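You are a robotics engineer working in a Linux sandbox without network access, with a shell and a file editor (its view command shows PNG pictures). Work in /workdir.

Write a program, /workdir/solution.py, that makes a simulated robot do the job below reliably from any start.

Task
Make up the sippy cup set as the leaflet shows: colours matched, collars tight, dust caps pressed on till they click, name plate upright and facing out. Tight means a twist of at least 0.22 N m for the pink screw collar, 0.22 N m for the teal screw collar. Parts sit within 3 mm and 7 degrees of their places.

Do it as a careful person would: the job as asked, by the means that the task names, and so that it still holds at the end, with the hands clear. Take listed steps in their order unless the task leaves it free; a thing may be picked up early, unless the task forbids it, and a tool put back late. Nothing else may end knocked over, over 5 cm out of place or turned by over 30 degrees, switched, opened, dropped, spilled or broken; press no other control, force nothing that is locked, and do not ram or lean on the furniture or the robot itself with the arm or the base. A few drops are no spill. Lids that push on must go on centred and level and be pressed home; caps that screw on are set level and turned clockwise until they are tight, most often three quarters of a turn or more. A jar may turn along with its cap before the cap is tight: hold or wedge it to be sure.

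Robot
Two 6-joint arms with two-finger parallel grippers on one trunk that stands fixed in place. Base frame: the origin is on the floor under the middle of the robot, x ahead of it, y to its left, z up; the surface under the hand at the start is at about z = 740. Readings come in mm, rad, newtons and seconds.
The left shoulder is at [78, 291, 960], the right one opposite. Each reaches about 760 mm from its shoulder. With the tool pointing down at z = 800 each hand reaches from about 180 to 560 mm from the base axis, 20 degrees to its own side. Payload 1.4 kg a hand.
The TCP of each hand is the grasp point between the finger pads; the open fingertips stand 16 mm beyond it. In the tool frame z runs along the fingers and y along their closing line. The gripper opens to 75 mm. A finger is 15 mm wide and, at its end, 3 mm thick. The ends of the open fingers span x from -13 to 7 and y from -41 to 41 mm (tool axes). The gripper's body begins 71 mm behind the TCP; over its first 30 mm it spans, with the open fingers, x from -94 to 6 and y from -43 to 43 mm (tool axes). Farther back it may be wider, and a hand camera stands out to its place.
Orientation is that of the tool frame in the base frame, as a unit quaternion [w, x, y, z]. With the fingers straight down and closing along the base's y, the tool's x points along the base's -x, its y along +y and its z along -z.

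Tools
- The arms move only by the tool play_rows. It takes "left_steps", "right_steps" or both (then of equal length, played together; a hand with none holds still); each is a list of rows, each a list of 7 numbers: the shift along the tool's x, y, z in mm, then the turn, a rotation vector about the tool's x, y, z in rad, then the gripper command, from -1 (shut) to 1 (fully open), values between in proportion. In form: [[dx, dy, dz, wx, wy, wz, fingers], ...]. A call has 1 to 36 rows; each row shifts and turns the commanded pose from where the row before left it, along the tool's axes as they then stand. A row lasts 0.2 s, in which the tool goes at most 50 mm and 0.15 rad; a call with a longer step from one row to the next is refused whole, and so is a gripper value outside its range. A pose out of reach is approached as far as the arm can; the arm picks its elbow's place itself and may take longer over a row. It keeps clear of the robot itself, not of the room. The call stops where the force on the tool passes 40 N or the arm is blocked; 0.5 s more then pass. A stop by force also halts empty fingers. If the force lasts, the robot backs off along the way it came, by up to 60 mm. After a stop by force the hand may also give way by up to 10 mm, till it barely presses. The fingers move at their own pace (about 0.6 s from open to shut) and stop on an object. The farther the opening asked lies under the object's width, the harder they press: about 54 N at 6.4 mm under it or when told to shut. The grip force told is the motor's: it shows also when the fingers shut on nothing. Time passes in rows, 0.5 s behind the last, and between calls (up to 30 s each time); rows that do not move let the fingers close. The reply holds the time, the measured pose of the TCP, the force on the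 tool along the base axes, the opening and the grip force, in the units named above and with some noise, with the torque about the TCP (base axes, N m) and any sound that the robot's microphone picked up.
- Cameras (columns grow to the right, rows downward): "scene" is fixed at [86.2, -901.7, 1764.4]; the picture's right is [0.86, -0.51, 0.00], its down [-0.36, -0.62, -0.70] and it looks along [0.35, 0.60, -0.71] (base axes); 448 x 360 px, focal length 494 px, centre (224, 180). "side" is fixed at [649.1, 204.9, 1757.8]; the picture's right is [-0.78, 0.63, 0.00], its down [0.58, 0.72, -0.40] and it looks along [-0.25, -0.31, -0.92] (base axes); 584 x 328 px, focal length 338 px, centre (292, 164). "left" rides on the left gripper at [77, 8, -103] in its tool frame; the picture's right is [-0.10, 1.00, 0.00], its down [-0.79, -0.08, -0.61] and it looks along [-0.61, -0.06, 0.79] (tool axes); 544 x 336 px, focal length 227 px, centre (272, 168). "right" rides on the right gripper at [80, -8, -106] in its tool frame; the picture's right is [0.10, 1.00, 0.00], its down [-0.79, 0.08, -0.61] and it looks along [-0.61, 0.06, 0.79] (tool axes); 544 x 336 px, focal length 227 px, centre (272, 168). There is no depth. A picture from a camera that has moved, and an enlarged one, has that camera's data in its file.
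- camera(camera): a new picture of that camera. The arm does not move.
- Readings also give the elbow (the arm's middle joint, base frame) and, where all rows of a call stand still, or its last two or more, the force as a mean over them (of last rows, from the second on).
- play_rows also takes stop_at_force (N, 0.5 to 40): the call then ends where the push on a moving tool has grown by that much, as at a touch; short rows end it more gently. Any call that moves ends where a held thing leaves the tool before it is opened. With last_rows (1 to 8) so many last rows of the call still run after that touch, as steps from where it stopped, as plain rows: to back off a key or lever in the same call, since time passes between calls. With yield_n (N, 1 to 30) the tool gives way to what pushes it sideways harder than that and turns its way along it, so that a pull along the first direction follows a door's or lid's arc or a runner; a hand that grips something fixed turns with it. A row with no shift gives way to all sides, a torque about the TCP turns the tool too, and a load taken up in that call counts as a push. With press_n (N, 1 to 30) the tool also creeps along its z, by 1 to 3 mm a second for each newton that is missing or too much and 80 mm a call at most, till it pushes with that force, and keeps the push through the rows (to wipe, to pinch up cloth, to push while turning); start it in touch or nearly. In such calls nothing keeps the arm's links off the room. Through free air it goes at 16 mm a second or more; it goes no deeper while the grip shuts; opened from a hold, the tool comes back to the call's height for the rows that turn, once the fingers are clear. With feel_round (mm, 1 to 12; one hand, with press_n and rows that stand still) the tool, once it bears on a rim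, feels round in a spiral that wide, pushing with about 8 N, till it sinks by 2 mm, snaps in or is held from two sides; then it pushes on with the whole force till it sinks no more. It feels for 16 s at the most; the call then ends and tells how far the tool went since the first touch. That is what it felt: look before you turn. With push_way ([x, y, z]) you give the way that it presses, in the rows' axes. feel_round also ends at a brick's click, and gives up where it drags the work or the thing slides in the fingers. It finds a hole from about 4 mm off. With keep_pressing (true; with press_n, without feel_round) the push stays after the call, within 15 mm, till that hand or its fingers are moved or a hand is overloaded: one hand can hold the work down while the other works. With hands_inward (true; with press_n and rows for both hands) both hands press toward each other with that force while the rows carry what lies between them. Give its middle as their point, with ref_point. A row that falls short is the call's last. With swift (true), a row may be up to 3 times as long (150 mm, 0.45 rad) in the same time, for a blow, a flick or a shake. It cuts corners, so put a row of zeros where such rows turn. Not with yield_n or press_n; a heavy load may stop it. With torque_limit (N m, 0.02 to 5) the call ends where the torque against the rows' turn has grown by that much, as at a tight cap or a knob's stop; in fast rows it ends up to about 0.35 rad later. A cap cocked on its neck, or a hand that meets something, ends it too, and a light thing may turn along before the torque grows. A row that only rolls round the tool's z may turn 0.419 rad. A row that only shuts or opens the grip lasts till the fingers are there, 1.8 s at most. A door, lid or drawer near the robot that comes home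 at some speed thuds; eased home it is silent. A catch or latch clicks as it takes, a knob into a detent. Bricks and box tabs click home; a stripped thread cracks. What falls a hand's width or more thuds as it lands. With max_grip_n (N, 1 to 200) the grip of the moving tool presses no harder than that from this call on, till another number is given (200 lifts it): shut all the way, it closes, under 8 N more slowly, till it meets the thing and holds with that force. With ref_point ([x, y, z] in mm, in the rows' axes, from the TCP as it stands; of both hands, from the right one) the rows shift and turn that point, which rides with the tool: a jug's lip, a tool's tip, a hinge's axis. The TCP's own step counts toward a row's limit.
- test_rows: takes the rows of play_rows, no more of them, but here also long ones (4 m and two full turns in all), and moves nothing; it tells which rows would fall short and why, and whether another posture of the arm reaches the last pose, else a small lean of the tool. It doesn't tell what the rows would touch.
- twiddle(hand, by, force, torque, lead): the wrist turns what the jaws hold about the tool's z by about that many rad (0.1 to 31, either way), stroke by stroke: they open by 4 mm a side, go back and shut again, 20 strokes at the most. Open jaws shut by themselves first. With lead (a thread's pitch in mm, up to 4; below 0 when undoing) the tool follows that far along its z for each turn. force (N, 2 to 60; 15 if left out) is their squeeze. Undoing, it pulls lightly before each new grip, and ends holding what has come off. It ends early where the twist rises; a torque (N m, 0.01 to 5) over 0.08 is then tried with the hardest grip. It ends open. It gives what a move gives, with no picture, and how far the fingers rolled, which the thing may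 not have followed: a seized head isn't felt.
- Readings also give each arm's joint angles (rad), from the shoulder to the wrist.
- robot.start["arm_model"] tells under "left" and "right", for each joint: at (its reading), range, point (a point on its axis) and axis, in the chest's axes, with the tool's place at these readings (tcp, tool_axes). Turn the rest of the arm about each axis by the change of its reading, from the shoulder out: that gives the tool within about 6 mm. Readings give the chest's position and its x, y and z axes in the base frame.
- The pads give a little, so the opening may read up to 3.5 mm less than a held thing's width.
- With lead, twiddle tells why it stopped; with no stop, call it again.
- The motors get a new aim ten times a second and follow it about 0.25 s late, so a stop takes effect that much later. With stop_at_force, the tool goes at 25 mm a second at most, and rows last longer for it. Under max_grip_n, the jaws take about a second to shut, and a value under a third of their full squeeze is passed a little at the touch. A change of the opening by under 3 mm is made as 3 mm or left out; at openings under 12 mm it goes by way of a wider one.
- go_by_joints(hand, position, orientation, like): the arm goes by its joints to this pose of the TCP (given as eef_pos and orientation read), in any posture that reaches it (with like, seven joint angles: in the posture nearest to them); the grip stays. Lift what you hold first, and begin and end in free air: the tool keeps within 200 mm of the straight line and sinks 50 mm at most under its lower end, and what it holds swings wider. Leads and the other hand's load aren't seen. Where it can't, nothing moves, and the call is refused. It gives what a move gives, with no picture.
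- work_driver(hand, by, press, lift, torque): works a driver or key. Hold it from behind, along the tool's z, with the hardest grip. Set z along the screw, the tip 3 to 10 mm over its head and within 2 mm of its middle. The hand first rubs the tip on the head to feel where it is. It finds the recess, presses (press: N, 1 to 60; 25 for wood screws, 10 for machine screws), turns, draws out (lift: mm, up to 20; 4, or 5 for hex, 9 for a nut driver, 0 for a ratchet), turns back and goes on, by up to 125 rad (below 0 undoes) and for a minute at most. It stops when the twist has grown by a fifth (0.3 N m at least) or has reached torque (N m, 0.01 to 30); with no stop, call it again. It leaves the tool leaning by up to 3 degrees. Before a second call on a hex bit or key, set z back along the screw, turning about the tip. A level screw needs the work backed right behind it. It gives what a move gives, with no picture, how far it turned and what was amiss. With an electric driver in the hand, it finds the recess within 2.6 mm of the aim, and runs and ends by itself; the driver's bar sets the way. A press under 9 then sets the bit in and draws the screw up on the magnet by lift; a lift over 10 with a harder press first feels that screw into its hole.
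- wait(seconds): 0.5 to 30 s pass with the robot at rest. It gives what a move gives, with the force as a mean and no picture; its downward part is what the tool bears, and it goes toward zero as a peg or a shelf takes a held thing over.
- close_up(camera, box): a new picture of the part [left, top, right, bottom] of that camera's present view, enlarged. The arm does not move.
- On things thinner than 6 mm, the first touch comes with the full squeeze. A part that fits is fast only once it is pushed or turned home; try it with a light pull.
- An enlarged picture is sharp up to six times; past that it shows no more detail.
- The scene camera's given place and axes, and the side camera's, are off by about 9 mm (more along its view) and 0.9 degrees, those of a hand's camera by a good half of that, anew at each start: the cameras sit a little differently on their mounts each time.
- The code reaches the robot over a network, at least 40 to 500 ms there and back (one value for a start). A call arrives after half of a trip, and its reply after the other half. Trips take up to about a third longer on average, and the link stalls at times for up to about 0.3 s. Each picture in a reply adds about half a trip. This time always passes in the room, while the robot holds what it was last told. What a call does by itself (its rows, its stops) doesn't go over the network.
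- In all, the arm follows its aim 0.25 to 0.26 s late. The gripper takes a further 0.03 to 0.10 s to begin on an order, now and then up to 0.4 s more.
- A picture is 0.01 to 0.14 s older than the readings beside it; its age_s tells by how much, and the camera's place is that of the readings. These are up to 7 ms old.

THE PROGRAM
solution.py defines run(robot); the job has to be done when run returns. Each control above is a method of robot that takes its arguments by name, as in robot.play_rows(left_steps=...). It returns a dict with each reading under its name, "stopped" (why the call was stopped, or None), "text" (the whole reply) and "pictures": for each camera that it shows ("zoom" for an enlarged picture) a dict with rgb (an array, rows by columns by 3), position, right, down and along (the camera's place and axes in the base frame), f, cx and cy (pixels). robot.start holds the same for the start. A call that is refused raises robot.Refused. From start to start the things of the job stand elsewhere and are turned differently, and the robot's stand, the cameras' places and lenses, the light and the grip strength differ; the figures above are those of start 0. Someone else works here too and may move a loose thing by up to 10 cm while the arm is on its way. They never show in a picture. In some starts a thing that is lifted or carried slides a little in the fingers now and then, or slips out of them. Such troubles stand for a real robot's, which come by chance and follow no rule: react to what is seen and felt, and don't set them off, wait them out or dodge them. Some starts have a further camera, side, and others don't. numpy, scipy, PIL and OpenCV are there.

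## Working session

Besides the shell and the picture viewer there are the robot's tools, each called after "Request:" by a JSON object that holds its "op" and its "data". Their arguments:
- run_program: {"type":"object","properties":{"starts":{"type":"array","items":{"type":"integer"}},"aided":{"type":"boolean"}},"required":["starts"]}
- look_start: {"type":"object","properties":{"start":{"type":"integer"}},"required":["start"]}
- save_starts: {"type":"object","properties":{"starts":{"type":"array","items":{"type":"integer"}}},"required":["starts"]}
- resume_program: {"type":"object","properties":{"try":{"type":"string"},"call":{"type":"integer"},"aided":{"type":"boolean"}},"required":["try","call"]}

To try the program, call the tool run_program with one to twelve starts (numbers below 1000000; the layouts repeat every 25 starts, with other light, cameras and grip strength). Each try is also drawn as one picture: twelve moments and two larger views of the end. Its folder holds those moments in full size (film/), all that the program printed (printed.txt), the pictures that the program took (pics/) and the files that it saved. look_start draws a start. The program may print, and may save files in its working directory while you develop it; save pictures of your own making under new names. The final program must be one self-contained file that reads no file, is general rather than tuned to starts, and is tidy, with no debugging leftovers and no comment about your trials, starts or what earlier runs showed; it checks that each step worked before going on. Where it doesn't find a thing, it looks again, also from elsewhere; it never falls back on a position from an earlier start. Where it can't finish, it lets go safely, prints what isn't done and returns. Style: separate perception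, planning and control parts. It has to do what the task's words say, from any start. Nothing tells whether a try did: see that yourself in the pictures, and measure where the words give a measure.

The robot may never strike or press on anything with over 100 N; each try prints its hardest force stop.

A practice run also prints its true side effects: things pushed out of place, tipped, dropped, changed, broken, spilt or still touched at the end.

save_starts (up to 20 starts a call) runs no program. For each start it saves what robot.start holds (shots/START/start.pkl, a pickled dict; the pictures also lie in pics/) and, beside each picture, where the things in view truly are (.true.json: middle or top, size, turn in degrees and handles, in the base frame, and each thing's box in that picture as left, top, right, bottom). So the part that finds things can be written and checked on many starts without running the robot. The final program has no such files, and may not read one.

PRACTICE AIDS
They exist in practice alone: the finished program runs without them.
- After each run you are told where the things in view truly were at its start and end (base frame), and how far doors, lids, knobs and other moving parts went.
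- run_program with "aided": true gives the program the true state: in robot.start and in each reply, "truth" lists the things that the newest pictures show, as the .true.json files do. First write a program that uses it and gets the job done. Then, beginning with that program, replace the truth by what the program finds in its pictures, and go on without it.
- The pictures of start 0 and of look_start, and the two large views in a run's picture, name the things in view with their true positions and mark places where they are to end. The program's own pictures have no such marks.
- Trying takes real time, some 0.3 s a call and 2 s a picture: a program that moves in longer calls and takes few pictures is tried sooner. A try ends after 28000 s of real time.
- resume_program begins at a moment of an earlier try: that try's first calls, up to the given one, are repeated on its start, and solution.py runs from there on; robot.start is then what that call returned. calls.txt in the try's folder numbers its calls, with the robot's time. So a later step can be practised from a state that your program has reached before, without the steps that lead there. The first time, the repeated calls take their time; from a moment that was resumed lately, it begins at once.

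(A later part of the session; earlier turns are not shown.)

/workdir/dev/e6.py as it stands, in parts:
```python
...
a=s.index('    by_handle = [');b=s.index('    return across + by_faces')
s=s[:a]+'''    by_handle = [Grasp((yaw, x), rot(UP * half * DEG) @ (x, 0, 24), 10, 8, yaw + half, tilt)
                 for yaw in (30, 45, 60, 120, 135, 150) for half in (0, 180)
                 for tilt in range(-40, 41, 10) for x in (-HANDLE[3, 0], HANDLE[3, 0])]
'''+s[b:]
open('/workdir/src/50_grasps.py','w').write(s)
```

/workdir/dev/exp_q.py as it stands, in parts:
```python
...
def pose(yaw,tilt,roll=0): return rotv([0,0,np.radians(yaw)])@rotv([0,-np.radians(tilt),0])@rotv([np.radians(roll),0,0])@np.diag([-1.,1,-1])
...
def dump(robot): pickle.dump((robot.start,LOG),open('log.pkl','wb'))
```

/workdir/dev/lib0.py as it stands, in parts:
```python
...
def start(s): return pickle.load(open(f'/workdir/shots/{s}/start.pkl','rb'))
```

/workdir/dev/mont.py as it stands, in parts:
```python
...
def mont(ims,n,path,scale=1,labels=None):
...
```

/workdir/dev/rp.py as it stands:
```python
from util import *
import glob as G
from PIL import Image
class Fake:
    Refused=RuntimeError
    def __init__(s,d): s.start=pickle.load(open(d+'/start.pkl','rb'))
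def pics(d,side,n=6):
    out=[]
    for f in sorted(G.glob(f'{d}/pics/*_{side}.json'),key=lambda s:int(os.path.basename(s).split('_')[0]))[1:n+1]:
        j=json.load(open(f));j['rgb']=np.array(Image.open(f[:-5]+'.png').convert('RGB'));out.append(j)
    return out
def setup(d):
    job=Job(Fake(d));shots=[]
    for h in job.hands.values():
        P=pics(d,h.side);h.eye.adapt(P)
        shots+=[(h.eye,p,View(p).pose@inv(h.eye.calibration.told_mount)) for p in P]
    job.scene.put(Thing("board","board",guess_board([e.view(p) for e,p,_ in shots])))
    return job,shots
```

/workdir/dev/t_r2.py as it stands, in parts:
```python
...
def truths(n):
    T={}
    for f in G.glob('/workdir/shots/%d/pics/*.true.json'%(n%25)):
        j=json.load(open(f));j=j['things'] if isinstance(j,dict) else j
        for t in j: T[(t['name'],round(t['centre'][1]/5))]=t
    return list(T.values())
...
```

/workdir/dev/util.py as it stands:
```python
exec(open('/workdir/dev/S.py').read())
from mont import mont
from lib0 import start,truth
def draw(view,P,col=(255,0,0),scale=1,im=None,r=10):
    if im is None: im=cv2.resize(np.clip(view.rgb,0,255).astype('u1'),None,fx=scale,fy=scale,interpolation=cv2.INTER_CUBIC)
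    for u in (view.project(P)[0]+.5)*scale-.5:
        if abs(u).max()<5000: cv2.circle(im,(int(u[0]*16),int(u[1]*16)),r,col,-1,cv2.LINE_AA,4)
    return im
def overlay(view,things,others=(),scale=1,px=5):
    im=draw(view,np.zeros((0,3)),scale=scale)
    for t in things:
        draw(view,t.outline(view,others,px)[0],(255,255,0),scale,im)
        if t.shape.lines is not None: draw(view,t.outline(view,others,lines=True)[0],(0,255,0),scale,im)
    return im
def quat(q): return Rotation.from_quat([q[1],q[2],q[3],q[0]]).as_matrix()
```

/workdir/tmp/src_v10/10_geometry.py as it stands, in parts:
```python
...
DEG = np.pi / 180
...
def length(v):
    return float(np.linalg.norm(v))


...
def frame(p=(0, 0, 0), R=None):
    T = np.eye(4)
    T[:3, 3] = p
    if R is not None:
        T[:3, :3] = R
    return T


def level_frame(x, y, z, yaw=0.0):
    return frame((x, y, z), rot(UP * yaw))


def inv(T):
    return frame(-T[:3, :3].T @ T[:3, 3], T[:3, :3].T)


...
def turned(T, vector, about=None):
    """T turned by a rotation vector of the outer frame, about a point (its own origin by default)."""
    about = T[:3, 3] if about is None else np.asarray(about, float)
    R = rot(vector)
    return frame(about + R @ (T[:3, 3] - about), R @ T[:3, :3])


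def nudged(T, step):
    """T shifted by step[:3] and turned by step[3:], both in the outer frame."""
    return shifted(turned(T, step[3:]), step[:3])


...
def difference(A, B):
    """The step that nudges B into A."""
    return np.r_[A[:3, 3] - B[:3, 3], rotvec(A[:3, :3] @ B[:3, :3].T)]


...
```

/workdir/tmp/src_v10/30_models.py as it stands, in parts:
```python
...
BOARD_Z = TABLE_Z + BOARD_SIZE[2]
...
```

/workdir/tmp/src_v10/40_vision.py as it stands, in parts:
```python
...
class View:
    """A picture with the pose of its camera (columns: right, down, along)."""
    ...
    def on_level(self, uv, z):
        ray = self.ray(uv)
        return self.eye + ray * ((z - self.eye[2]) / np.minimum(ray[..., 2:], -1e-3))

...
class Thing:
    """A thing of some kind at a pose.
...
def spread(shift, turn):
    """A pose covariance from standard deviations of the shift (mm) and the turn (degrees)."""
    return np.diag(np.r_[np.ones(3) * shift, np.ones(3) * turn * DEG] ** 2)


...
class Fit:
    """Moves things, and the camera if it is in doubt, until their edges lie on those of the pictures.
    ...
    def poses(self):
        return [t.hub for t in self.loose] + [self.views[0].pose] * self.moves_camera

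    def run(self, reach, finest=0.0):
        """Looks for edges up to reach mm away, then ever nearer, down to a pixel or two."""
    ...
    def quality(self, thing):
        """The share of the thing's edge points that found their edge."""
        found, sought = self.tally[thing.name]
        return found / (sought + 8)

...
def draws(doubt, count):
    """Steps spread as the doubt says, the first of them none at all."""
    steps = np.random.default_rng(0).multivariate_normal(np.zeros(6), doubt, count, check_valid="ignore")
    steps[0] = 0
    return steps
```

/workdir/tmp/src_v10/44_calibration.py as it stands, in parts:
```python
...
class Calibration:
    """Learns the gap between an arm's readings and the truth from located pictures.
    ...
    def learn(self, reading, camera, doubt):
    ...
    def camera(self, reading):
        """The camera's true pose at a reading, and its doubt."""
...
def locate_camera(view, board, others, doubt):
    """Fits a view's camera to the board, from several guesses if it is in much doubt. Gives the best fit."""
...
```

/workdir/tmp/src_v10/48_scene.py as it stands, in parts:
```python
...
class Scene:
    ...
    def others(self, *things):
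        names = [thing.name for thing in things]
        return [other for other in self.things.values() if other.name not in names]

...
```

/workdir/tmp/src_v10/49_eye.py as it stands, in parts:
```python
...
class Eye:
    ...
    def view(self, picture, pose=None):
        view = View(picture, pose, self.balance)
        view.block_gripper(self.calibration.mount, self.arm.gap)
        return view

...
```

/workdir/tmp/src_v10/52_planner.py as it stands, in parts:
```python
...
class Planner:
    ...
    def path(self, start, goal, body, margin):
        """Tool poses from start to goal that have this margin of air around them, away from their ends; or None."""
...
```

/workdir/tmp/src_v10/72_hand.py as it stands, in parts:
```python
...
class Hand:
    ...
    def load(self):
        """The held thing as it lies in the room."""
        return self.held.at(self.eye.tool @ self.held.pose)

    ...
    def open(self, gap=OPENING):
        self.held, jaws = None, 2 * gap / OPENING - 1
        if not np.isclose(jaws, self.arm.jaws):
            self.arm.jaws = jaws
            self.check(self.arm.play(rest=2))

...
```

View /workdir/tmp/a.png

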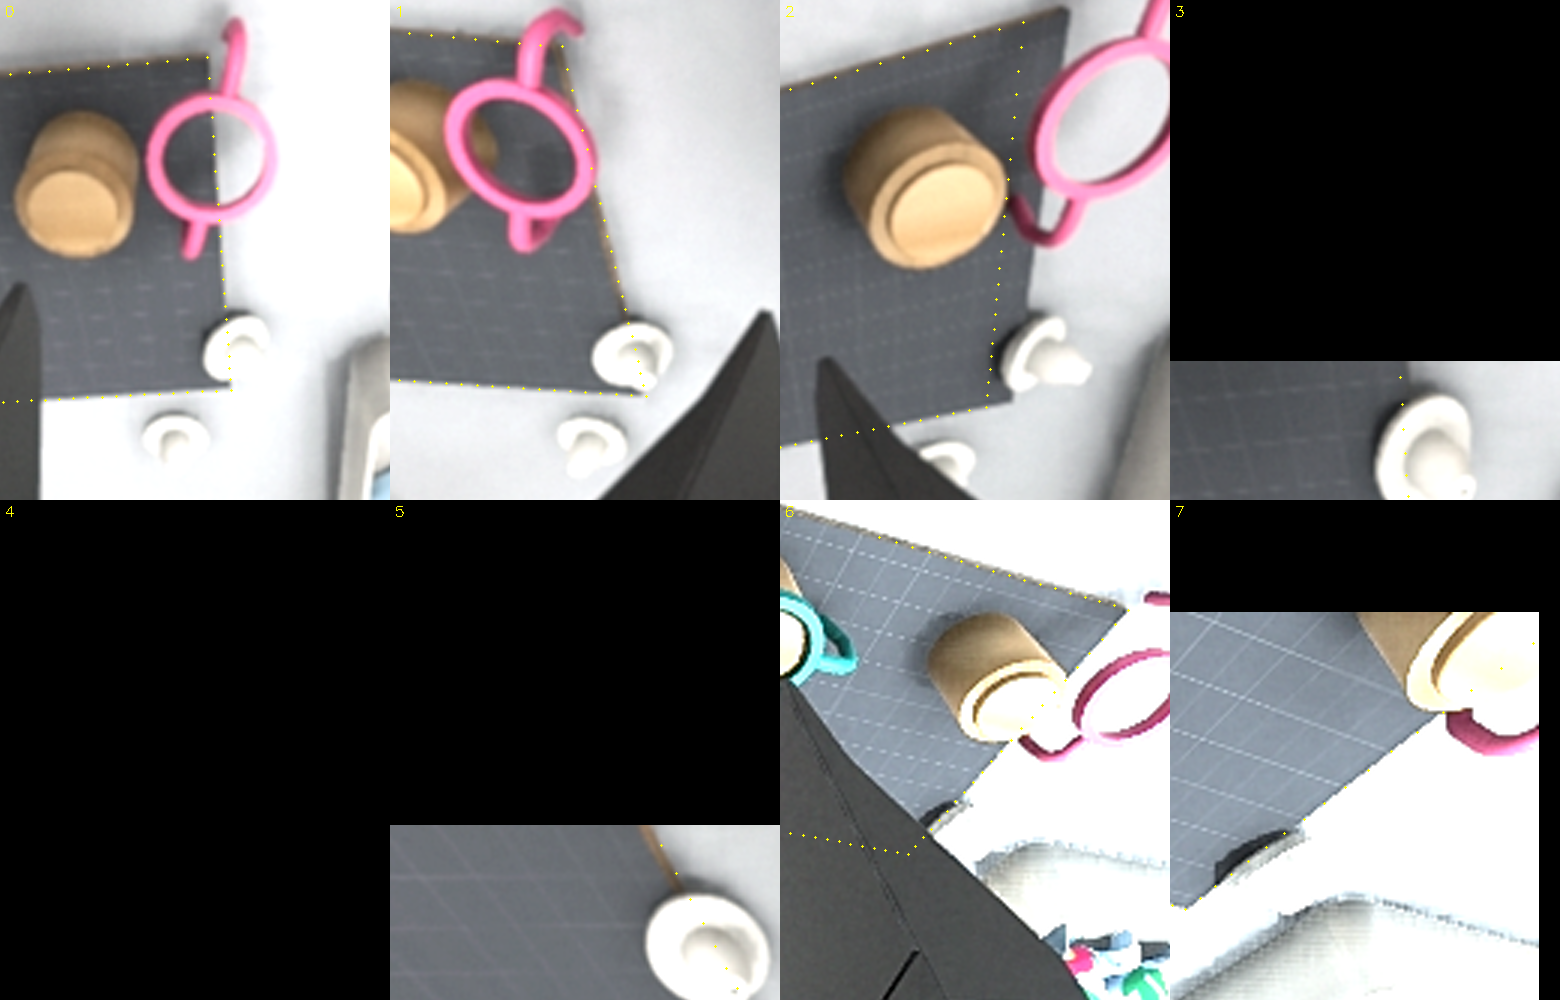

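```bash
cd /workdir && cat > dev/t_v4.py <<'E'
from rp import *
job,shots=setup('/workdir/runs/037_start263');B=job.scene.things['board']
T=[Thing('b1','block',frame((373-15,187,749))),Thing('b2','block',frame((373-15,39,749))),Thing('pc','collar',frame((373-15,-80,749))),Thing('tc','collar',frame((383-15,-175,749))),
Thing('st','stand',level_frame(486-15,-315,749,-np.pi/2)),Thing('c1','cup',frame((476-15,-116,749))),Thing('c2','cup',frame((466-15,-24,749))),Thing('cap','cap',frame((471-15,85,749))),Thing('cap2','cap',frame((385-15,-278,749)))]
ims=[]
for k,(e,p,r) in enumerate(shots[:6]):
    prior,doubt=e.calibration.camera(r);v=e.view(p,prior)
    fit=locate_camera(v,B,job.scene.others(),doubt);pose=v.pose
    e.calibration.learn(r,pose,fit.doubt())
    if k in(0,2): ims.append(overlay(v,T,T,2)[:450])
    R=[]
    for s in draws(spread(12,2),40):
        w=e.view(p,nudged(pose,s));f=Fit([w],[B]+T,[B]+T,spread(20,4),{'camera':pose}).run(14);R.append((f.support,w.pose,f.quality(B),w))
    s,q,qq,w=max(R,key=lambda r:r[0]);print(k,'best sup %.0f q %.2f'%(s,qq),difference(q,pose)*[1,1,1,57,57,57],'told',difference(q,View(p).pose)*[1,1,1,57,57,57],'age',p['age_s'],p['f'])
    if k in(0,2): ims.append(overlay(w,T,T,2)[:450])
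mont(ims,2,'/workdir/tmp/a.png',.85)
E
dev/py t_v4.py; sed -n 1,14p runs/037_start263/log.txt | cut -c1-220
```

```text
0 best sup 139 q 0.43 [ -8.85   4.85 -14.35  -0.75  -1.9   -0.17] told [-14.23   9.59  -0.87  -1.69  -0.79   0.15] age 0.039 227.1
1 best sup 110 q 0.49 [-10.39  -5.83  -8.51   0.89  -1.75   0.61] told [-19.48  -3.02  -4.29   0.73  -1.45   0.77] age 0.023 227.1
2 best sup 273 q 0.45 [ -5.75 -11.72  -7.16   0.29  -1.18   0.12] told [-19.39  -4.34  -0.54   0.18  -1.4    0.6 ] age 0.016 227.1
3 best sup 78 q 0.66 [ -7.84  -9.96 -10.13   1.1   -1.97   0.72] told [-19.48  -7.14  -3.48   0.27  -1.84   1.04] age 0.023 227.1
4 best sup 184 q 0.68 [ -5.15 -10.94 -16.26   0.12  -2.15  -0.07] told [-18.61  -6.22  -7.96  -0.42  -2.01   0.56] age 0.02 227.1
5 best sup 37 q 0.53 [-10.35  -4.91  -7.3    1.02  -2.     0.77] told [-21.23  -2.01  -3.15   0.21  -1.72   0.91] age 0.043 227.1
[0] STEP cup teal
[0] > survey 
[0] > travel ('right', array([ 230., -430., 1000.]))
[1]     play_rows r 6  [ 229.2 -427.9 1000.6] F [ 3.  -2.5  1.3] M [0.03, -0.02, 0.01] gap 75.0 0.1  
[1] > travel ('left', array([305., 250., 980.]))
[2]     play_rows l 7  [303.9 250.4 980. ] F [-1.2  0.8 -1.4] M [0.01, 0.04, 0.07] gap 75.0 0.0  
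[3] > travel ('left', array([305., 430., 980.]))
[4]     play_rows l 9  [304.5 429.7 982.2] F [-1.7 -1.  -1. ] M [0.04, -0.01, 0.0] gap 75.0 0.2  
[5] > travel ('left', array([305.,  70., 980.]))
[6]     play_rows l 16  [304.5  71.9 979. ] F [-2.8  2.  -1.9] M [0.0, 0.08, -0.03] gap 75.0 0.1  
[7] > travel ('left', array([440., 250., 975.]))
[8]     play_rows l 11  [440.3 249.2 973.4] F [ 4.5 -0.9  1.5] M [-0.01, 0.04, 0.0] gap 75.0 0.0  
[9] > travel ('left', array([430.,  70., 975.]))
[10]     play_rows l 9  [434.2  67.3 977.3] F [-4.2  2.2 -1.9] M [-0.01, -0.04, -0.03] gap 75.0 0.0  
```

View /workdir/tmp/a.png

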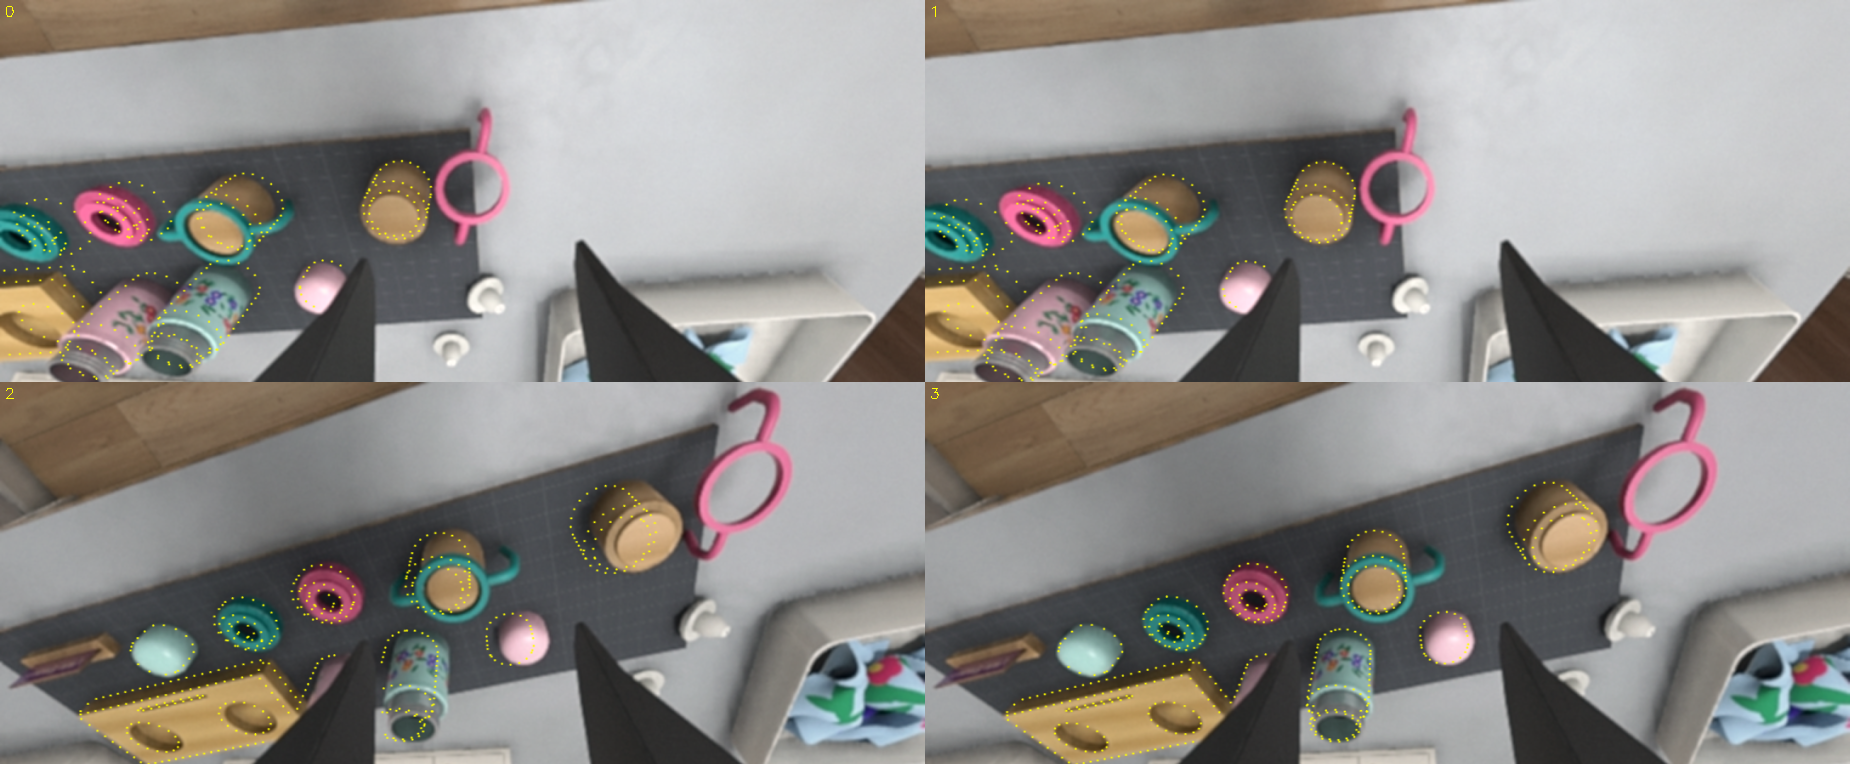

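```bash
cd /workdir && grep -h -o '"f": [0-9.]*' runs/037_*/pics/000_left.json | tr '\n' ' '; echo; cat > dev/t_v5.py <<'E'
from rp import *
job,shots=setup('/workdir/runs/037_start263');B=job.scene.things['board']
T=[Thing('b1','block',frame((373-15,187,749))),Thing('b2','block',frame((373-15,39,749))),Thing('pc','collar',frame((373-15,-80,749))),Thing('tc','collar',frame((383-15,-175,749))),
Thing('st','stand',level_frame(486-15,-315,749,-np.pi/2)),Thing('c1','cup',frame((476-15,-116,749))),Thing('c2','cup',frame((466-15,-24,749))),Thing('cap','cap',frame((471-15,85,749))),Thing('cap2','cap',frame((385-15,-278,749)))]
for k in (0,2,8):
  e,p,r=shots[k];pose=nudged(View(p).pose,np.array([-18,-3,0,0,-1.5*DEG,0]))
  for fs in (.94,.97,1,1.03,1.06):
    R=[];p2=dict(p,f=p['f']*fs)
    for s in draws(spread(10,1.5),14):
        w=e.view(p2,nudged(pose,s));f=Fit([w],[B]+T,[B]+T,spread(30,5),{'camera':pose}).run(25);R.append((f.support,w.pose,f.quality(B),w))
    s,q,qq,w=max(R,key=lambda r:r[0]);print(k,fs,'best sup %.0f q %.2f'%(s,qq),'told',difference(q,View(p).pose)*[1,1,1,57,57,57],flush=True)
E
time dev/py t_v5.py
```

```text
"f": 227.1 "f": 227.1 "f": 227.1 "f": 227.1 "f": 227.1 "f": 227.1 "f": 227.1 "f": 227.1 "f": 227.1 "f": 227.1 "f": 227.1 "f": 227.1 
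0 0.94 best sup 222 q 0.44 told [ -7.54  -9.79 -20.43   1.06  -1.94   1.07]
0 0.97 best sup 150 q 0.43 told [-12.24  10.91 -16.68  -2.04  -1.88   0.02]
0 1 best sup 242 q 0.46 told [-20.35  -6.03  -6.88   0.62  -2.15   0.73]
0 1.03 best sup 230 q 0.45 told [-26.79  -4.19  -0.08   0.43  -2.24   0.58]
0 1.06 best sup 227 q 0.49 told [-34.29  -2.5    7.06   0.28  -2.44   0.47]
2 0.94 best sup 308 q 0.35 told [ -7.98 -14.08 -23.05   0.4   -2.1    0.98]
2 0.97 best sup 334 q 0.34 told [-13.95 -10.4  -16.22   0.1   -2.07   0.76]
2 1 best sup 349 q 0.36 told [-21.25  -6.78  -9.19  -0.12  -2.21   0.54]
2 1.03 best sup 346 q 0.37 told [-28.21  -2.76  -2.63  -0.39  -2.34   0.3 ]
2 1.06 best sup 332 q 0.40 told [-36.04   1.71   3.12  -0.71  -2.61   0.06]
8 0.94 best sup 410 q 0.47 told [ -4.55   9.75 -11.33   1.17  -1.01  -0.72]
8 0.97 best sup 445 q 0.47 told [-11.23   6.3   -4.23   1.37  -1.08  -0.55]
8 1 best sup 485 q 0.53 told [-18.33   1.93   2.42   1.66  -1.23  -0.33]
8 1.03 best sup 460 q 0.49 told [-25.51  -1.54   9.55   1.81  -1.37  -0.2 ]
8 1.06 best sup 416 q 0.42 told [-32.02  -4.68  17.22   1.91  -1.37  -0.09]
real	0m18.172s
user	0m17.847s
sys	0m0.324s
```

```bash
cd /workdir && cat > dev/t_v6.py <<'E'
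from rp import *
runs=[d for d in sorted(G.glob('/workdir/runs/0[23]*')) if os.path.exists(d+'/start.pkl') and d.split('/')[-1][:3] in('025','026','027','029','030','037')]
out={}
for d in runs[int(sys.argv[1])::2]:
    job,shots=setup(d);B=job.scene.things['board']
    for side in('left','right'):
        own=[s for s in shots if s[0].arm.side==side];e=own[0][0];res=[];t0=time.time()
        for order in ([0,1,2,3,4,5],[2,0,1,3,4,5],[1,0,2,3,4,5],[4,2,0,1,3,5]):
            c=Calibration(e.arm.linkage,e.calibration.told_mount);c.mount=e.calibration.mount;poses={};tot=0;sup={}
            for k in order:
                _,p,r=own[k];prior,doubt=c.camera(r);v=e.view(p,prior);fit=locate_camera(v,B,[B],doubt);c.learn(r,v.pose,fit.doubt());poses[k]=v.pose;tot+=fit.support-fit.strain;sup[k]=fit.support
            res.append((tot,poses,sup))
        best=max(res,key=lambda r:r[0]);out[d,side]=res
        err=[max(length(difference(r[1][k],best[1][k])[:3]) for k in range(6)) for r in res]
        print(d.split('/')[-1],side[0],'tot',[round(r[0]) for r in res],'err',np.round(err,1),'t %.0f'%(time.time()-t0),flush=True)
pickle.dump(out,open('/workdir/tmp/locks%s.pkl'%sys.argv[1],'wb'))
E
(dev/py t_v6.py 0 > tmp/o0.txt 2>&1 & dev/py t_v6.py 1 > tmp/o1.txt 2>&1; wait); sort tmp/o0.txt tmp/o1.txt | awk '{print}' | cut -c1-120
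```

```text
025_start127 l tot [843, 841, 843, 818] err [3.3 3.1 0.  3.5] t 3
025_start127 r tot [699, 705, 708, 713] err [1.7 0.4 7.1 0. ] t 3
025_start128 l tot [841, 845, 844, 846] err [2.  2.1 2.  0. ] t 3
025_start128 r tot [620, 622, 614, 620] err [3.3 0.  7.8 1.1] t 3
025_start129 l tot [792, 822, 821, 717] err [ 8.8  0.   1.1 13.3] t 2
025_start129 r tot [841, 713, 825, 844] err [ 0.6 41.9  3.8  0. ] t 3
025_start130 l tot [1091, 1080, 1091, 1064] err [0.  0.2 0.8 1.6] t 3
025_start130 r tot [381, 550, 404, 606] err [31.6  6.3 33.1  0. ] t 3
025_start131 l tot [791, 830, 808, 684] err [ 9.5  0.  12.4 20. ] t 3
025_start131 r tot [751, 714, 740, 758] err [1.6 3.7 9.7 0. ] t 2
025_start132 l tot [642, 644, 646, 594] err [ 3.4  4.2  0.  13.9] t 3
025_start132 r tot [929, 881, 924, 890] err [ 0.   8.4  3.  10.7] t 3
025_start133 l tot [510, 510, 510, 190] err [ 0.   0.9  3.5 36.7] t 3
025_start133 r tot [764, 762, 764, 766] err [1.7 1.6 1.8 0. ] t 3
025_start134 l tot [895, 895, 897, 889] err [1.4 1.3 0.  1. ] t 2
025_start134 r tot [903, 781, 890, 913] err [ 0.6 17.7 10.4  0. ] t 3
025_start135 l tot [503, 475, 506, 475] err [2.9 3.8 0.  6.3] t 3
025_start135 r tot [785, 785, 791, 795] err [1.2 1.2 2.6 0. ] t 3
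025_start136 l tot [682, 675, 680, 675] err [0.  0.9 1.6 1. ] t 3
025_start136 r tot [765, 814, 804, 811] err [9.  0.  0.9 1.5] t 3
025_start137 l tot [751, 610, 771, 645] err [ 2.2 26.4  0.  11.6] t 3
025_start137 r tot [902, 905, 897, 918] err [2.3 2.1 2.3 0. ] t 3
025_start139 l tot [993, 997, 991, 1002] err [0.9 0.8 4.6 0. ] t 3
025_start139 r tot [573, 509, 581, 513] err [12.4 16.4  0.  15.3] t 3
026_start138 l tot [673, 795, 783, 795] err [18.4  0.   5.2  3.8] t 3
026_start138 r tot [812, 717, 806, 742] err [ 0.  21.3  5.   9.7] t 3
026_start140 l tot [561, 563, 559, 489] err [ 3.8  0.   2.8 16.8] t 2
026_start140 r tot [1006, 988, 1005, 973] err [ 0.   1.3  0.6 10.4] t 3
026_start141 l tot [566, 759, 734, 750] err [22.6  0.  17.   1.7] t 3
026_start141 r tot [891, 717, 892, 898] err [ 1.3 28.7  1.3  0. ] t 3
026_start142 l tot [651, 650, 632, 652] err [1.7 1.8 5.6 0. ] t 3
026_start142 r tot [960, 1011, 931, 1001] err [ 5.4  0.  16.2  1.7] t 3
026_start143 l tot [559, 552, 558, 542] err [0.  4.8 3.3 5.9] t 3
026_start143 r tot [640, 639, 638, 646] err [0.9 1.7 1.6 0. ] t 3
026_start144 l tot [878, 941, 934, 938] err [12.1  0.   5.   0.5] t 3
026_start144 r tot [873, 877, 861, 884] err [ 0.7  1.8 12.8  0. ] t 3
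026_start145 l tot [751, 753, 756, 684] err [ 1.6  2.7  0.  16.8] t 2
026_start145 r tot [833, 836, 841, 852] err [4.9 4.8 9.  0. ] t 3
026_start146 l tot [627, 942, 733, 934] err [46.   0.  33.1  1. ] t 3
026_start146 r tot [484, 693, 688, 559] err [35.5  0.  15.1 19.9] t 3
026_start147 l tot [508, 485, 557, 555] err [10.1 11.8  0.   4.5] t 3
026_start147 r tot [615, 618, 601, 539] err [ 0.6  0.   7.9 17.2] t 3
026_start148 l tot [546, 545, 549, 553] err [1.4 2.  5.1 0. ] t 2
026_start148 r tot [818, 817, 832, 833] err [1.  2.2 0.8 0. ] t 2
026_start149 l tot [800, 794, 802, 681] err [ 2.4  1.6  0.  20.7] t 3
026_start149 r tot [565, 569, 620, 280] err [20.  12.3  0.  35.8] t 3
026_start151 l tot [858, 799, 861, 874] err [2.9 6.1 1.4 0. ] t 2
026_start151 r tot [720, 697, 719, 717] err [0.  5.5 3.3 5.8] t 2
027_start150 l tot [678, 680, 679, 680] err [0.6 0.  0.9 1.6] t 3
027_start150 r tot [769, 758, 767, 769] err [0.  2.6 1.7 2.1] t 3
027_start152 l tot [927, 913, 925, 921] err [0.  0.5 1.2 0.8] t 3
027_start152 r tot [805, 809, 810, 813] err [1.2 0.3 3.7 0. ] t 3
027_start153 l tot [1092, 1090, 1087, 1094] err [0.6 0.6 1.4 0. ] t 3
027_start153 r tot [619, 619, 605, 619] err [ 1.2  0.  11.   0.7] t 3
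027_start154 l tot [653, 642, 632, 658] err [ 1.9  4.  15.6  0. ] t 3
027_start154 r tot [638, 639, 642, 388] err [ 1.9  2.1  0.  35.9] t 3
027_start155 l tot [877, 878, 842, 870] err [ 0.4  0.  10.5  0.5] t 3
027_start155 r tot [546, 608, 613, 533] err [10.8  8.8  0.  20.8] t 3
027_start156 l tot [683, 773, 671, 619] err [19.   0.  26.8 18.5] t 3
027_start156 r tot [882, 887, 882, 811] err [ 0.6  0.   3.6 17.1] t 2
027_start157 l tot [683, 620, 687, 652] err [ 2.6 11.7  0.  10.9] t 3
027_start157 r tot [799, 792, 794, 794] err [0.  0.6 5.1 5.4] t 3
027_start158 l tot [542, 526, 543, 187] err [ 4.   4.2  0.  37.2] t 3
027_start158 r tot [948, 944, 947, 950] err [1. 1. 1. 0.] t 3
027_start159 l tot [761, 760, 764, 763] err [1.3 1.6 0.  0.9] t 3
027_start159 r tot [843, 799, 828, 559] err [ 0.   1.9  8.2 21.3] t 3
027_start160 l tot [539, 515, 550, 504] err [ 3.5 10.5  0.  10.1] t 3
027_start160 r tot [718, 711, 717, 690] err [ 0.   1.3  2.7 12.8] t 3
027_start161 l tot [594, 623, 593, 610] err [ 9.2  0.  14.1  4.1] t 2
027_start161 r tot [914, 911, 910, 910] err [0.  0.9 0.8 2. ] t 3
027_start164 l tot [903, 924, 925, 678] err [ 7.9  3.5  0.  29.6] t 2
027_start164 r tot [877, 734, 855, 677] err [ 0.  20.6 22.5 28.4] t 3
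029_start163 l tot [476, 529, 517, 487] err [17.4  0.   6.3  9.8] t 3
029_start163 r tot [800, 700, 799, 260] err [ 0.  12.9  4.  58.1] t 2
029_start188 l tot [600, 611, 600, 541] err [ 3.8  0.   7.3 18.4] t 3
029_start188 r tot [819, 823, 815, 746] err [ 0.7  0.   4.  13.9] t 2
029_start213 l tot [464, 484, 486, 494] err [7.4 2.9 4.2 0. ] t 2
029_start213 r tot [694, 699, 690, 283] err [ 0.6  0.   2.  55.8] t 2
030_start175 l tot [511, 465, 512, 462] err [ 2.4 12.   0.  12.3] t 2
030_start175 r tot [682, 683, 681, 670] err [2.2 0.  4.2 6.2] t 2
030_start176 l tot [634, 664, 654, 648] err [10.   0.   8.5  2.2] t 3
030_start176 r tot [666, 664, 657, 665] err [ 0.   5.7 15.9  6.7] t 2
030_start178 l tot [1051, 1052, 1051, 1058] err [0.9 0.9 1.1 0. ] t 3
030_start178 r tot [643, 640, 640, 643] err [0.  1.2 4.5 2.7] t 3
030_start179 l tot [773, 790, 793, 796] err [5.9 1.6 2.4 0. ] t 2
030_start179 r tot [834, 884, 888, 875] err [5.3 3.  0.  4.5] t 2
030_start180 l tot [806, 845, 832, 705] err [ 7.7  0.   1.  14.9] t 2
030_start180 r tot [685, 680, 684, 706] err [2.5 1.2 9.6 0. ] t 2
030_start181 l tot [852, 841, 843, 849] err [ 0.   1.3 10.3  1.4] t 2
030_start181 r tot [826, 841, 842, 844] err [1.6 0.5 5.3 0. ] t 2
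030_start183 l tot [514, 509, 515, 218] err [ 3.   3.2  0.  28.8] t 2
030_start183 r tot [929, 926, 940, 936] err [0.4 0.6 0.  1.8] t 2
030_start184 l tot [827, 824, 828, 819] err [0.9 1.7 0.  1.1] t 2
030_start184 r tot [1125, 926, 1097, 391] err [ 0.  10.8  9.7 50.2] t 3
030_start189 l tot [791, 791, 787, 784] err [0.  1.1 4.3 0.8] t 3
030_start189 r tot [848, 854, 849, 705] err [0.7 0.  4.7 7.2] t 3
030_start190 l tot [552, 511, 554, 436] err [ 1.2  9.4  0.  20.8] t 3
030_start190 r tot [701, 701, 699, 596] err [ 0.   1.6  1.  26.6] t 2
030_start197 l tot [651, 647, 629, 395] err [ 0.   1.1 17.1 29.7] t 3
030_start197 r tot [617, 649, 645, 657] err [7.4 1.8 6.7 0. ] t 2
030_start238 l tot [502, 486, 480, 520] err [ 8.1 11.2 24.6  0. ] t 3
030_start238 r tot [799, 806, 795, 724] err [ 1.   0.   2.2 16.6] t 3
037_start200 l tot [820, 820, 821, 798] err [0.5 0.9 0.  6.2] t 3
037_start200 r tot [639, 642, 644, 645] err [2.2 1.9 2.  0. ] t 3
037_start201 l tot [674, 603, 676, 693] err [ 2.7  9.8 12.6  0. ] t 2
037_start201 r tot [576, 589, 561, 591] err [ 1.4  2.9 24.   0. ] t 2
037_start202 l tot [843, 856, 850, 848] err [0.5 0.  1.4 1.3] t 2
037_start202 r tot [651, 692, 689, 679] err [8.7 0.  6.1 1.2] t 2
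037_start203 l tot [779, 775, 779, 783] err [1.8 1.8 1.8 0. ] t 2
037_start203 r tot [637, 637, 638, 603] err [ 7.6  3.3  0.  11.6] t 3
037_start204 l tot [611, 640, 688, 519] err [14.4 11.3  0.   6.5] t 3
037_start204 r tot [952, 870, 992, 991] err [ 3.5 21.3  0.   3. ] t 3
037_start205 l tot [805, 900, 903, 896] err [10.1  1.2  0.   1.5] t 3
037_start205 r tot [425, 473, 434, 358] err [ 7.   0.   7.5 24.9] t 3
037_start206 l tot [721, 721, 708, 477] err [ 2.3  0.  11.9 11.4] t 3
037_start206 r tot [573, 572, 561, 550] err [ 0.   1.6  9.8 13.3] t 3
037_start207 l tot [711, 709, 712, 676] err [4.5 4.7 0.  5.7] t 3
037_start207 r tot [824, 832, 829, 835] err [0.7 0.6 3.1 0. ] t 3
037_start208 l tot [564, 578, 579, 185] err [ 3.3  3.1  0.  55.2] t 3
037_start208 r tot [607, 605, 608, 608] err [1.1 1.  0.  1.1] t 3
037_start209 l tot [845, 843, 844, 839] err [0.  0.5 1.6 0.8] t 3
037_start209 r tot [1045, 909, 1031, 1057] err [ 0.9 17.6  8.2  0. ] t 3
037_start222 l tot [483, 499, 484, 504] err [7.6 7.3 8.4 0. ] t 3
037_start222 r tot [572, 561, 618, 621] err [ 4.7 12.5  4.9  0. ] t 3
037_start263 l tot [443, 482, 474, 519] err [23.7  8.9 26.6  0. ] t 3
037_start263 r tot [902, 882, 897, 915] err [0.6 4.4 2.  0. ] t 3
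```

```bash
cd /workdir; ls shots/13 shots/13/pics; python3 - <<'E'
import json,glob
j=json.load(open(sorted(glob.glob('/workdir/shots/13/pics/*side.true.json')+glob.glob('/workdir/shots/13/pics/*scene.true.json'))[0]))
print(type(j)); 
for t in (j if isinstance(j,list) else j['things'])[:20]: print({k:v for k,v in t.items() if k!='box'})
E
sed -n 1,40p dev/t_r2.py
```

```text
shots/13:
pics
start.pkl

shots/13/pics:
000_left.json
000_left.png
000_left.true.json
000_right.json
000_right.png
000_right.true.json
000_scene.json
000_scene.png
000_scene.true.json
000_side.json
000_side.png
000_side.true.json
<class 'dict'>
{'name': 'bamboo gift stand', 'centre': [486.0, -315.0, 762.0], 'size': [250.0, 105.0, 26.0], 'yaw': -90.0, 'tilt': 0, 'foot_top_z': [749.0, 775.0]}
{'name': 'pink sippy cup', 'centre': [476.0, -116.0, 804.0], 'size': [58.0, 58.0, 110.0], 'yaw': 82.0, 'tilt': 0, 'foot_top_z': [749.0, 859.0]}
{'name': 'pink handle ring', 'centre': [358.0, 252.0, 770.0], 'size': [114.0, 58.0, 54.0], 'yaw': 163.0, 'tilt': 6, 'foot_top_z': [738.0, 803.0]}
{'name': 'drinking spout', 'centre': [591.0, 213.0, 758.0], 'size': [44.0, 44.0, 36.0], 'yaw': -155.0, 'tilt': 0, 'foot_top_z': [740.0, 776.0]}
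{'name': 'teal sippy cup', 'centre': [466.0, -24.0, 804.0], 'size': [58.0, 58.0, 110.0], 'yaw': -107.0, 'tilt': 0, 'foot_top_z': [749.0, 859.0]}
{'name': 'teal handle ring', 'centre': [373.0, 39.0, 779.0], 'size': [114.0, 58.0, 54.0], 'yaw': -90.0, 'tilt': 0, 'foot_top_z': [752.0, 806.0]}
{'name': 'drinking spout', 'centre': [502.0, 265.0, 764.0], 'size': [44.0, 44.0, 36.0], 'yaw': -84.0, 'tilt': 31, 'foot_top_z': [736.0, 792.0]}
{'name': 'name plate', 'centre': [365.0, -385.0, 772.0], 'size': [90.0, 3.0, 46.0], 'yaw': -90.0, 'tilt': 0, 'foot_top_z': [749.0, 795.0]}
{'name': 'pink screw collar', 'centre': [373.0, -80.0, 759.0], 'size': [56.0, 56.0, 21.0], 'yaw': 90.0, 'tilt': 0, 'foot_top_z': [749.0, 770.0]}
{'name': 'pink dust cap', 'centre': [471.0, 85.0, 766.0], 'size': [48.0, 48.0, 34.0], 'yaw': 171.0, 'tilt': 0, 'foot_top_z': [749.0, 783.0]}
{'name': 'teal screw collar', 'centre': [383.0, -175.0, 759.0], 'size': [56.0, 56.0, 21.0], 'yaw': 91.0, 'tilt': 0, 'foot_top_z': [749.0, 770.0]}
{'name': 'teal dust cap', 'centre': [385.0, -278.0, 766.0], 'size': [48.0, 48.0, 34.0], 'yaw': -48.0, 'tilt': 0, 'foot_top_z': [749.0, 783.0]}
{'name': 'wooden block', 'centre': [373.0, 39.0, 776.0], 'size': [54.0, 54.0, 54.0], 'yaw': -90.0, 'tilt': 0, 'foot_top_z': [749.0, 803.0]}
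{'name': 'wooden block', 'centre': [373.0, 187.0, 776.0], 'size': [54.0, 54.0, 54.0], 'yaw': -90.0, 'tilt': 0, 'foot_top_z': [749.0, 803.0]}
{'name': 'black kit board', 'centre': [435.0, -115.0, 751.0], 'size': [740.0, 220.0, 23.0], 'yaw': -90.0, 'tilt': 0, 'foot_top_z': [740.0, 763.0]}
from t_r1 import *
NAMES={'stand':'bamboo gift stand','plate':'name plate','cup':'%s sippy cup','ring':'%s handle ring','collar':'%s screw collar','cap':'%s dust cap','spout':'drinking spout','block':'wooden block'}
def truths(n):
    T={}
    for f in G.glob('/workdir/shots/%d/pics/*.true.json'%(n%25)):
        j=json.load(open(f));j=j['things'] if isinstance(j,dict) else j
        for t in j: T[(t['name'],round(t['centre'][1]/5))]=t
    return list(T.values())
def find(self,thing,views):
    best=BELIEVABLE,None
    for enough,finds in self.searches(thing,views):
        best=max([best,*finds],key=lambda f:f[0])
        if best[0]>enough: break
    SC[thing.name]=best[0]
    if best[1]: self.put(best[1])
    else: self.remove(thing)
Scene.find=find
if __name__=='__main__':
  D=[d for r in sys.argv[2].split(',') for d in sorted(G.glob('/workdir/runs/%s*'%r)) if G.glob(d+'/survey_*')]
  for d in D[int(sys.argv[1])::2]:
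    n=int(d.split('start')[-1]);sc,V=load(d);SC={};t0=time.time();sc.clutter=Clutter(V);sc.take_stock(V);T=truths(n)
    b=[t for t in T if t['name']=='black kit board'];k='board' if b else 'stand';b=(b or [t for t in T if 'gift stand' in t['name']])[0];W=level_frame(*b['centre'][:2],BOARD_Z,b['yaw']*DEG)@inv(sc.things[k].pose);o=''
    if len(sys.argv)>3: o+=' '+' '.join('%.2f'%SC[k.name] for k in kit())
    for k in kit():
        t=sc.things.get(k.name);nm=NAMES[k.kind];nm=nm%k.name.split()[0] if '%' in nm else nm
        if t is None: o+=' | %s MISSING'%k.name;continue
        e=min([length(apply(W,t.middle)-x['centre']) for x in T if x['name']==nm],default=-1)
        if e>4.5 or SC[k.name]<0.4: o+=' | %s e%.0f s%.2f'%(k.name,e,SC[k.name])
    print(n,'T%.0f'%(time.time()-t0),o,flush=True)
```

```bash
cd /workdir && cat > dev/t_v7.py <<'E'
from rp import *
from t_r2 import truths
L={**pickle.load(open('/workdir/tmp/locks0.pkl','rb')),**pickle.load(open('/workdir/tmp/locks1.pkl','rb'))}
runs=sorted({d for d,s in L});out={}
for d in runs[int(sys.argv[1])::2]:
    job,shots=setup(d);B=job.scene.things['board'];T=truths(int(d.split('start')[-1]))
    b=[t for t in T if t['name']=='black kit board']
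    if b: b=b[0];Bt=level_frame(*b['centre'][:2],BOARD_Z,b['yaw']*DEG)
    else:
        b=[t for t in T if 'name plate' in t['name']][0];Bt=level_frame(b['centre'][0]+70,b['centre'][1]+270,BOARD_Z,-np.pi/2)
    W=B.pose@inv(Bt);things=[]
    for i,t in enumerate(T):
        kind=[k for k,w in dict(stand='gift stand',block='block',collar='collar',cap='dust cap',cup='l sippy cup').items() if w in t['name'].replace('pink','l')]
        if kind and t['tilt']<2: things.append(Thing(str(i),kind[0],W@level_frame(*t['centre'][:2],t['foot_top_z'][0],t['yaw']*DEG)))
    for side in('left','right'):
        own=[s for s in shots if s[0].arm.side==side];e=own[0][0];res=L[d,side];gt=[];all_=[B]+things
        for k,(_,p,r) in enumerate(own):
            R=[];best=max(res,key=lambda r:r[0])[1][k];v=e.view(p,best);c=v.on_level(v.centre*[1,.6],BOARD_Z)
            for g in [x[1][k] for x in res]+[turned(best,np.array(a)*DEG,c) for a in((0,2,0),(0,-2,0),(1.5,0,0),(-1.5,0,0))]:
                v.pose=g;f=Fit([v],all_,all_,spread(8,1.5),{'camera':best}).run(9);R.append((f.support-f.strain,v.pose))
            gt.append(max(R,key=lambda r:r[0])[1])
        out[d,side]=gt
        print(d.split('/')[-1],side[0],[round(r[0]) for r in res],[np.round([length(difference(r[1][k],gt[k])[:3]) for k in (0,1,2,4)]).astype(int).tolist() for r in res],flush=True)
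pickle.dump(out,open('/workdir/tmp/gt%s.pkl'%sys.argv[1],'wb'))
E
(dev/py t_v7.py 0 > tmp/o0.txt 2>&1 & dev/py t_v7.py 1 > tmp/o1.txt 2>&1; wait); sort tmp/o0.txt tmp/o1.txt | tr -d , | awk 'NR%4==0' | cut -c1-140
```

```text
025_start128 r [620 622 614 620] [[1 4 1 3] [0 7 1 3] [2 1 1 3] [0 8 1 3]]
025_start130 r [381 550 404 606] [[33 35 13 17] [2 7 6 2] [34 35 21 24] [1 5 1 2]]
025_start132 r [929 881 924 890] [[1 2 0 2] [1 1 8 3] [2 5 1 2] [1 2 1 12]]
025_start134 r [903 781 890 913] [[1 2 0 2] [3 2 18 10] [2 11 1 2] [1 1 0 2]]
025_start136 r [765 814 804 811] [[9 1 0 3] [1 1 2 3] [0 0 2 3] [1 1 2 3]]
025_start139 r [573 509 581 513] [[6 3 1 2] [8 9 18 8] [4 10 2 2] [6 8 17 15]]
026_start140 r [1006 988 1005 973] [[1 1 0 2] [1 1 1 2] [0 1 0 2] [1 1 1 11]]
026_start142 r [960 1011 931 1001] [[5 1 1 1] [1 1 2 1] [1 15 2 0] [1 1 2 2]]
026_start144 r [873 877 861 884] [[1 3 0 2] [1 5 0 2] [2 16 1 2] [0 4 0 2]]
026_start146 r [484 693 688 559] [[36 26 11 16] [1 3 1 1] [3 18 1 1] [2 8 2 19]]
026_start148 r [818 817 832 833] [[1 1 1 1] [1 0 1 1] [1 0 1 1] [1 0 1 2]]
026_start151 r [720 697 719 717] [[0 5 1 2] [1 3 2 2] [2 8 2 2] [0 3 1 2]]
027_start152 r [805 809 810 813] [[2 2 1 1] [1 3 1 2] [2 3 1 1] [1 3 1 2]]
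027_start154 r [638 639 642 388] [[1 5 5 1] [1 4 6 1] [1 6 6 1] [35 29 37 26]]
027_start156 r [882 887 882 811] [[2 9 1 2] [1 9 0 2] [1 9 1 2] [1 10 2 16]]
027_start158 r [948 944 947 950] [[1 1 1 2] [1 1 1 2] [1 1 1 2] [1 0 1 2]]
027_start160 r [718 711 717 690] [[1 1 1 2] [1 0 1 2] [1 3 1 2] [1 0 2 13]]
027_start164 r [877 734 855 677] [[1 3 1 2] [5 7 21 7] [3 21 1 2] [11 13 29 26]]
029_start188 r [819 823 815 746] [[0 1 1 2] [1 1 0 2] [0 4 1 1] [1 1 1 12]]
030_start175 r [682 683 681 670] [[2 1 1 2] [1 2 1 2] [2 5 1 2] [1 1 1 5]]
030_start178 r [643 640 640 643] [[0 3 1 3] [1 3 1 3] [1 5 1 3] [1 4 1 3]]
030_start180 r [685 680 684 706] [[2 10 0 2] [3 10 1 2] [2 5 1 2] [2 9 0 2]]
030_start183 r [929 926 940 936] [[1 1 1 1] [1 1 1 1] [1 0 1 1] [1 1 1 2]]
030_start189 r [848 854 849 705] [[2 5 1 1] [1 4 1 1] [2 6 1 1] [2 4 2 6]]
030_start197 r [617 649 645 657] [[7 5 3 2] [1 2 3 2] [1 6 2 2] [1 2 2 3]]
037_start200 r [639 642 644 645] [[1 2 1 2] [1 2 1 2] [1 4 1 2] [1 2 1 4]]
037_start202 r [651 692 689 679] [[10 3 1 1] [2 3 1 2] [2 4 1 2] [1 3 1 1]]
037_start204 r [952 870 992 991] [[1 3 3 1] [2 3 24 11] [2 6 4 1] [1 3 4 1]]
037_start206 r [573 572 561 550] [[1 4 1 2] [2 5 1 2] [5 6 2 1] [2 4 2 13]]
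037_start208 r [607 605 608 608] [[1 1 1 2] [1 1 1 2] [1 1 1 2] [1 1 1 4]]
037_start222 r [572 561 618 621] [[5 2 2 3] [1 1 14 8] [1 3 2 3] [1 1 2 7]]
```

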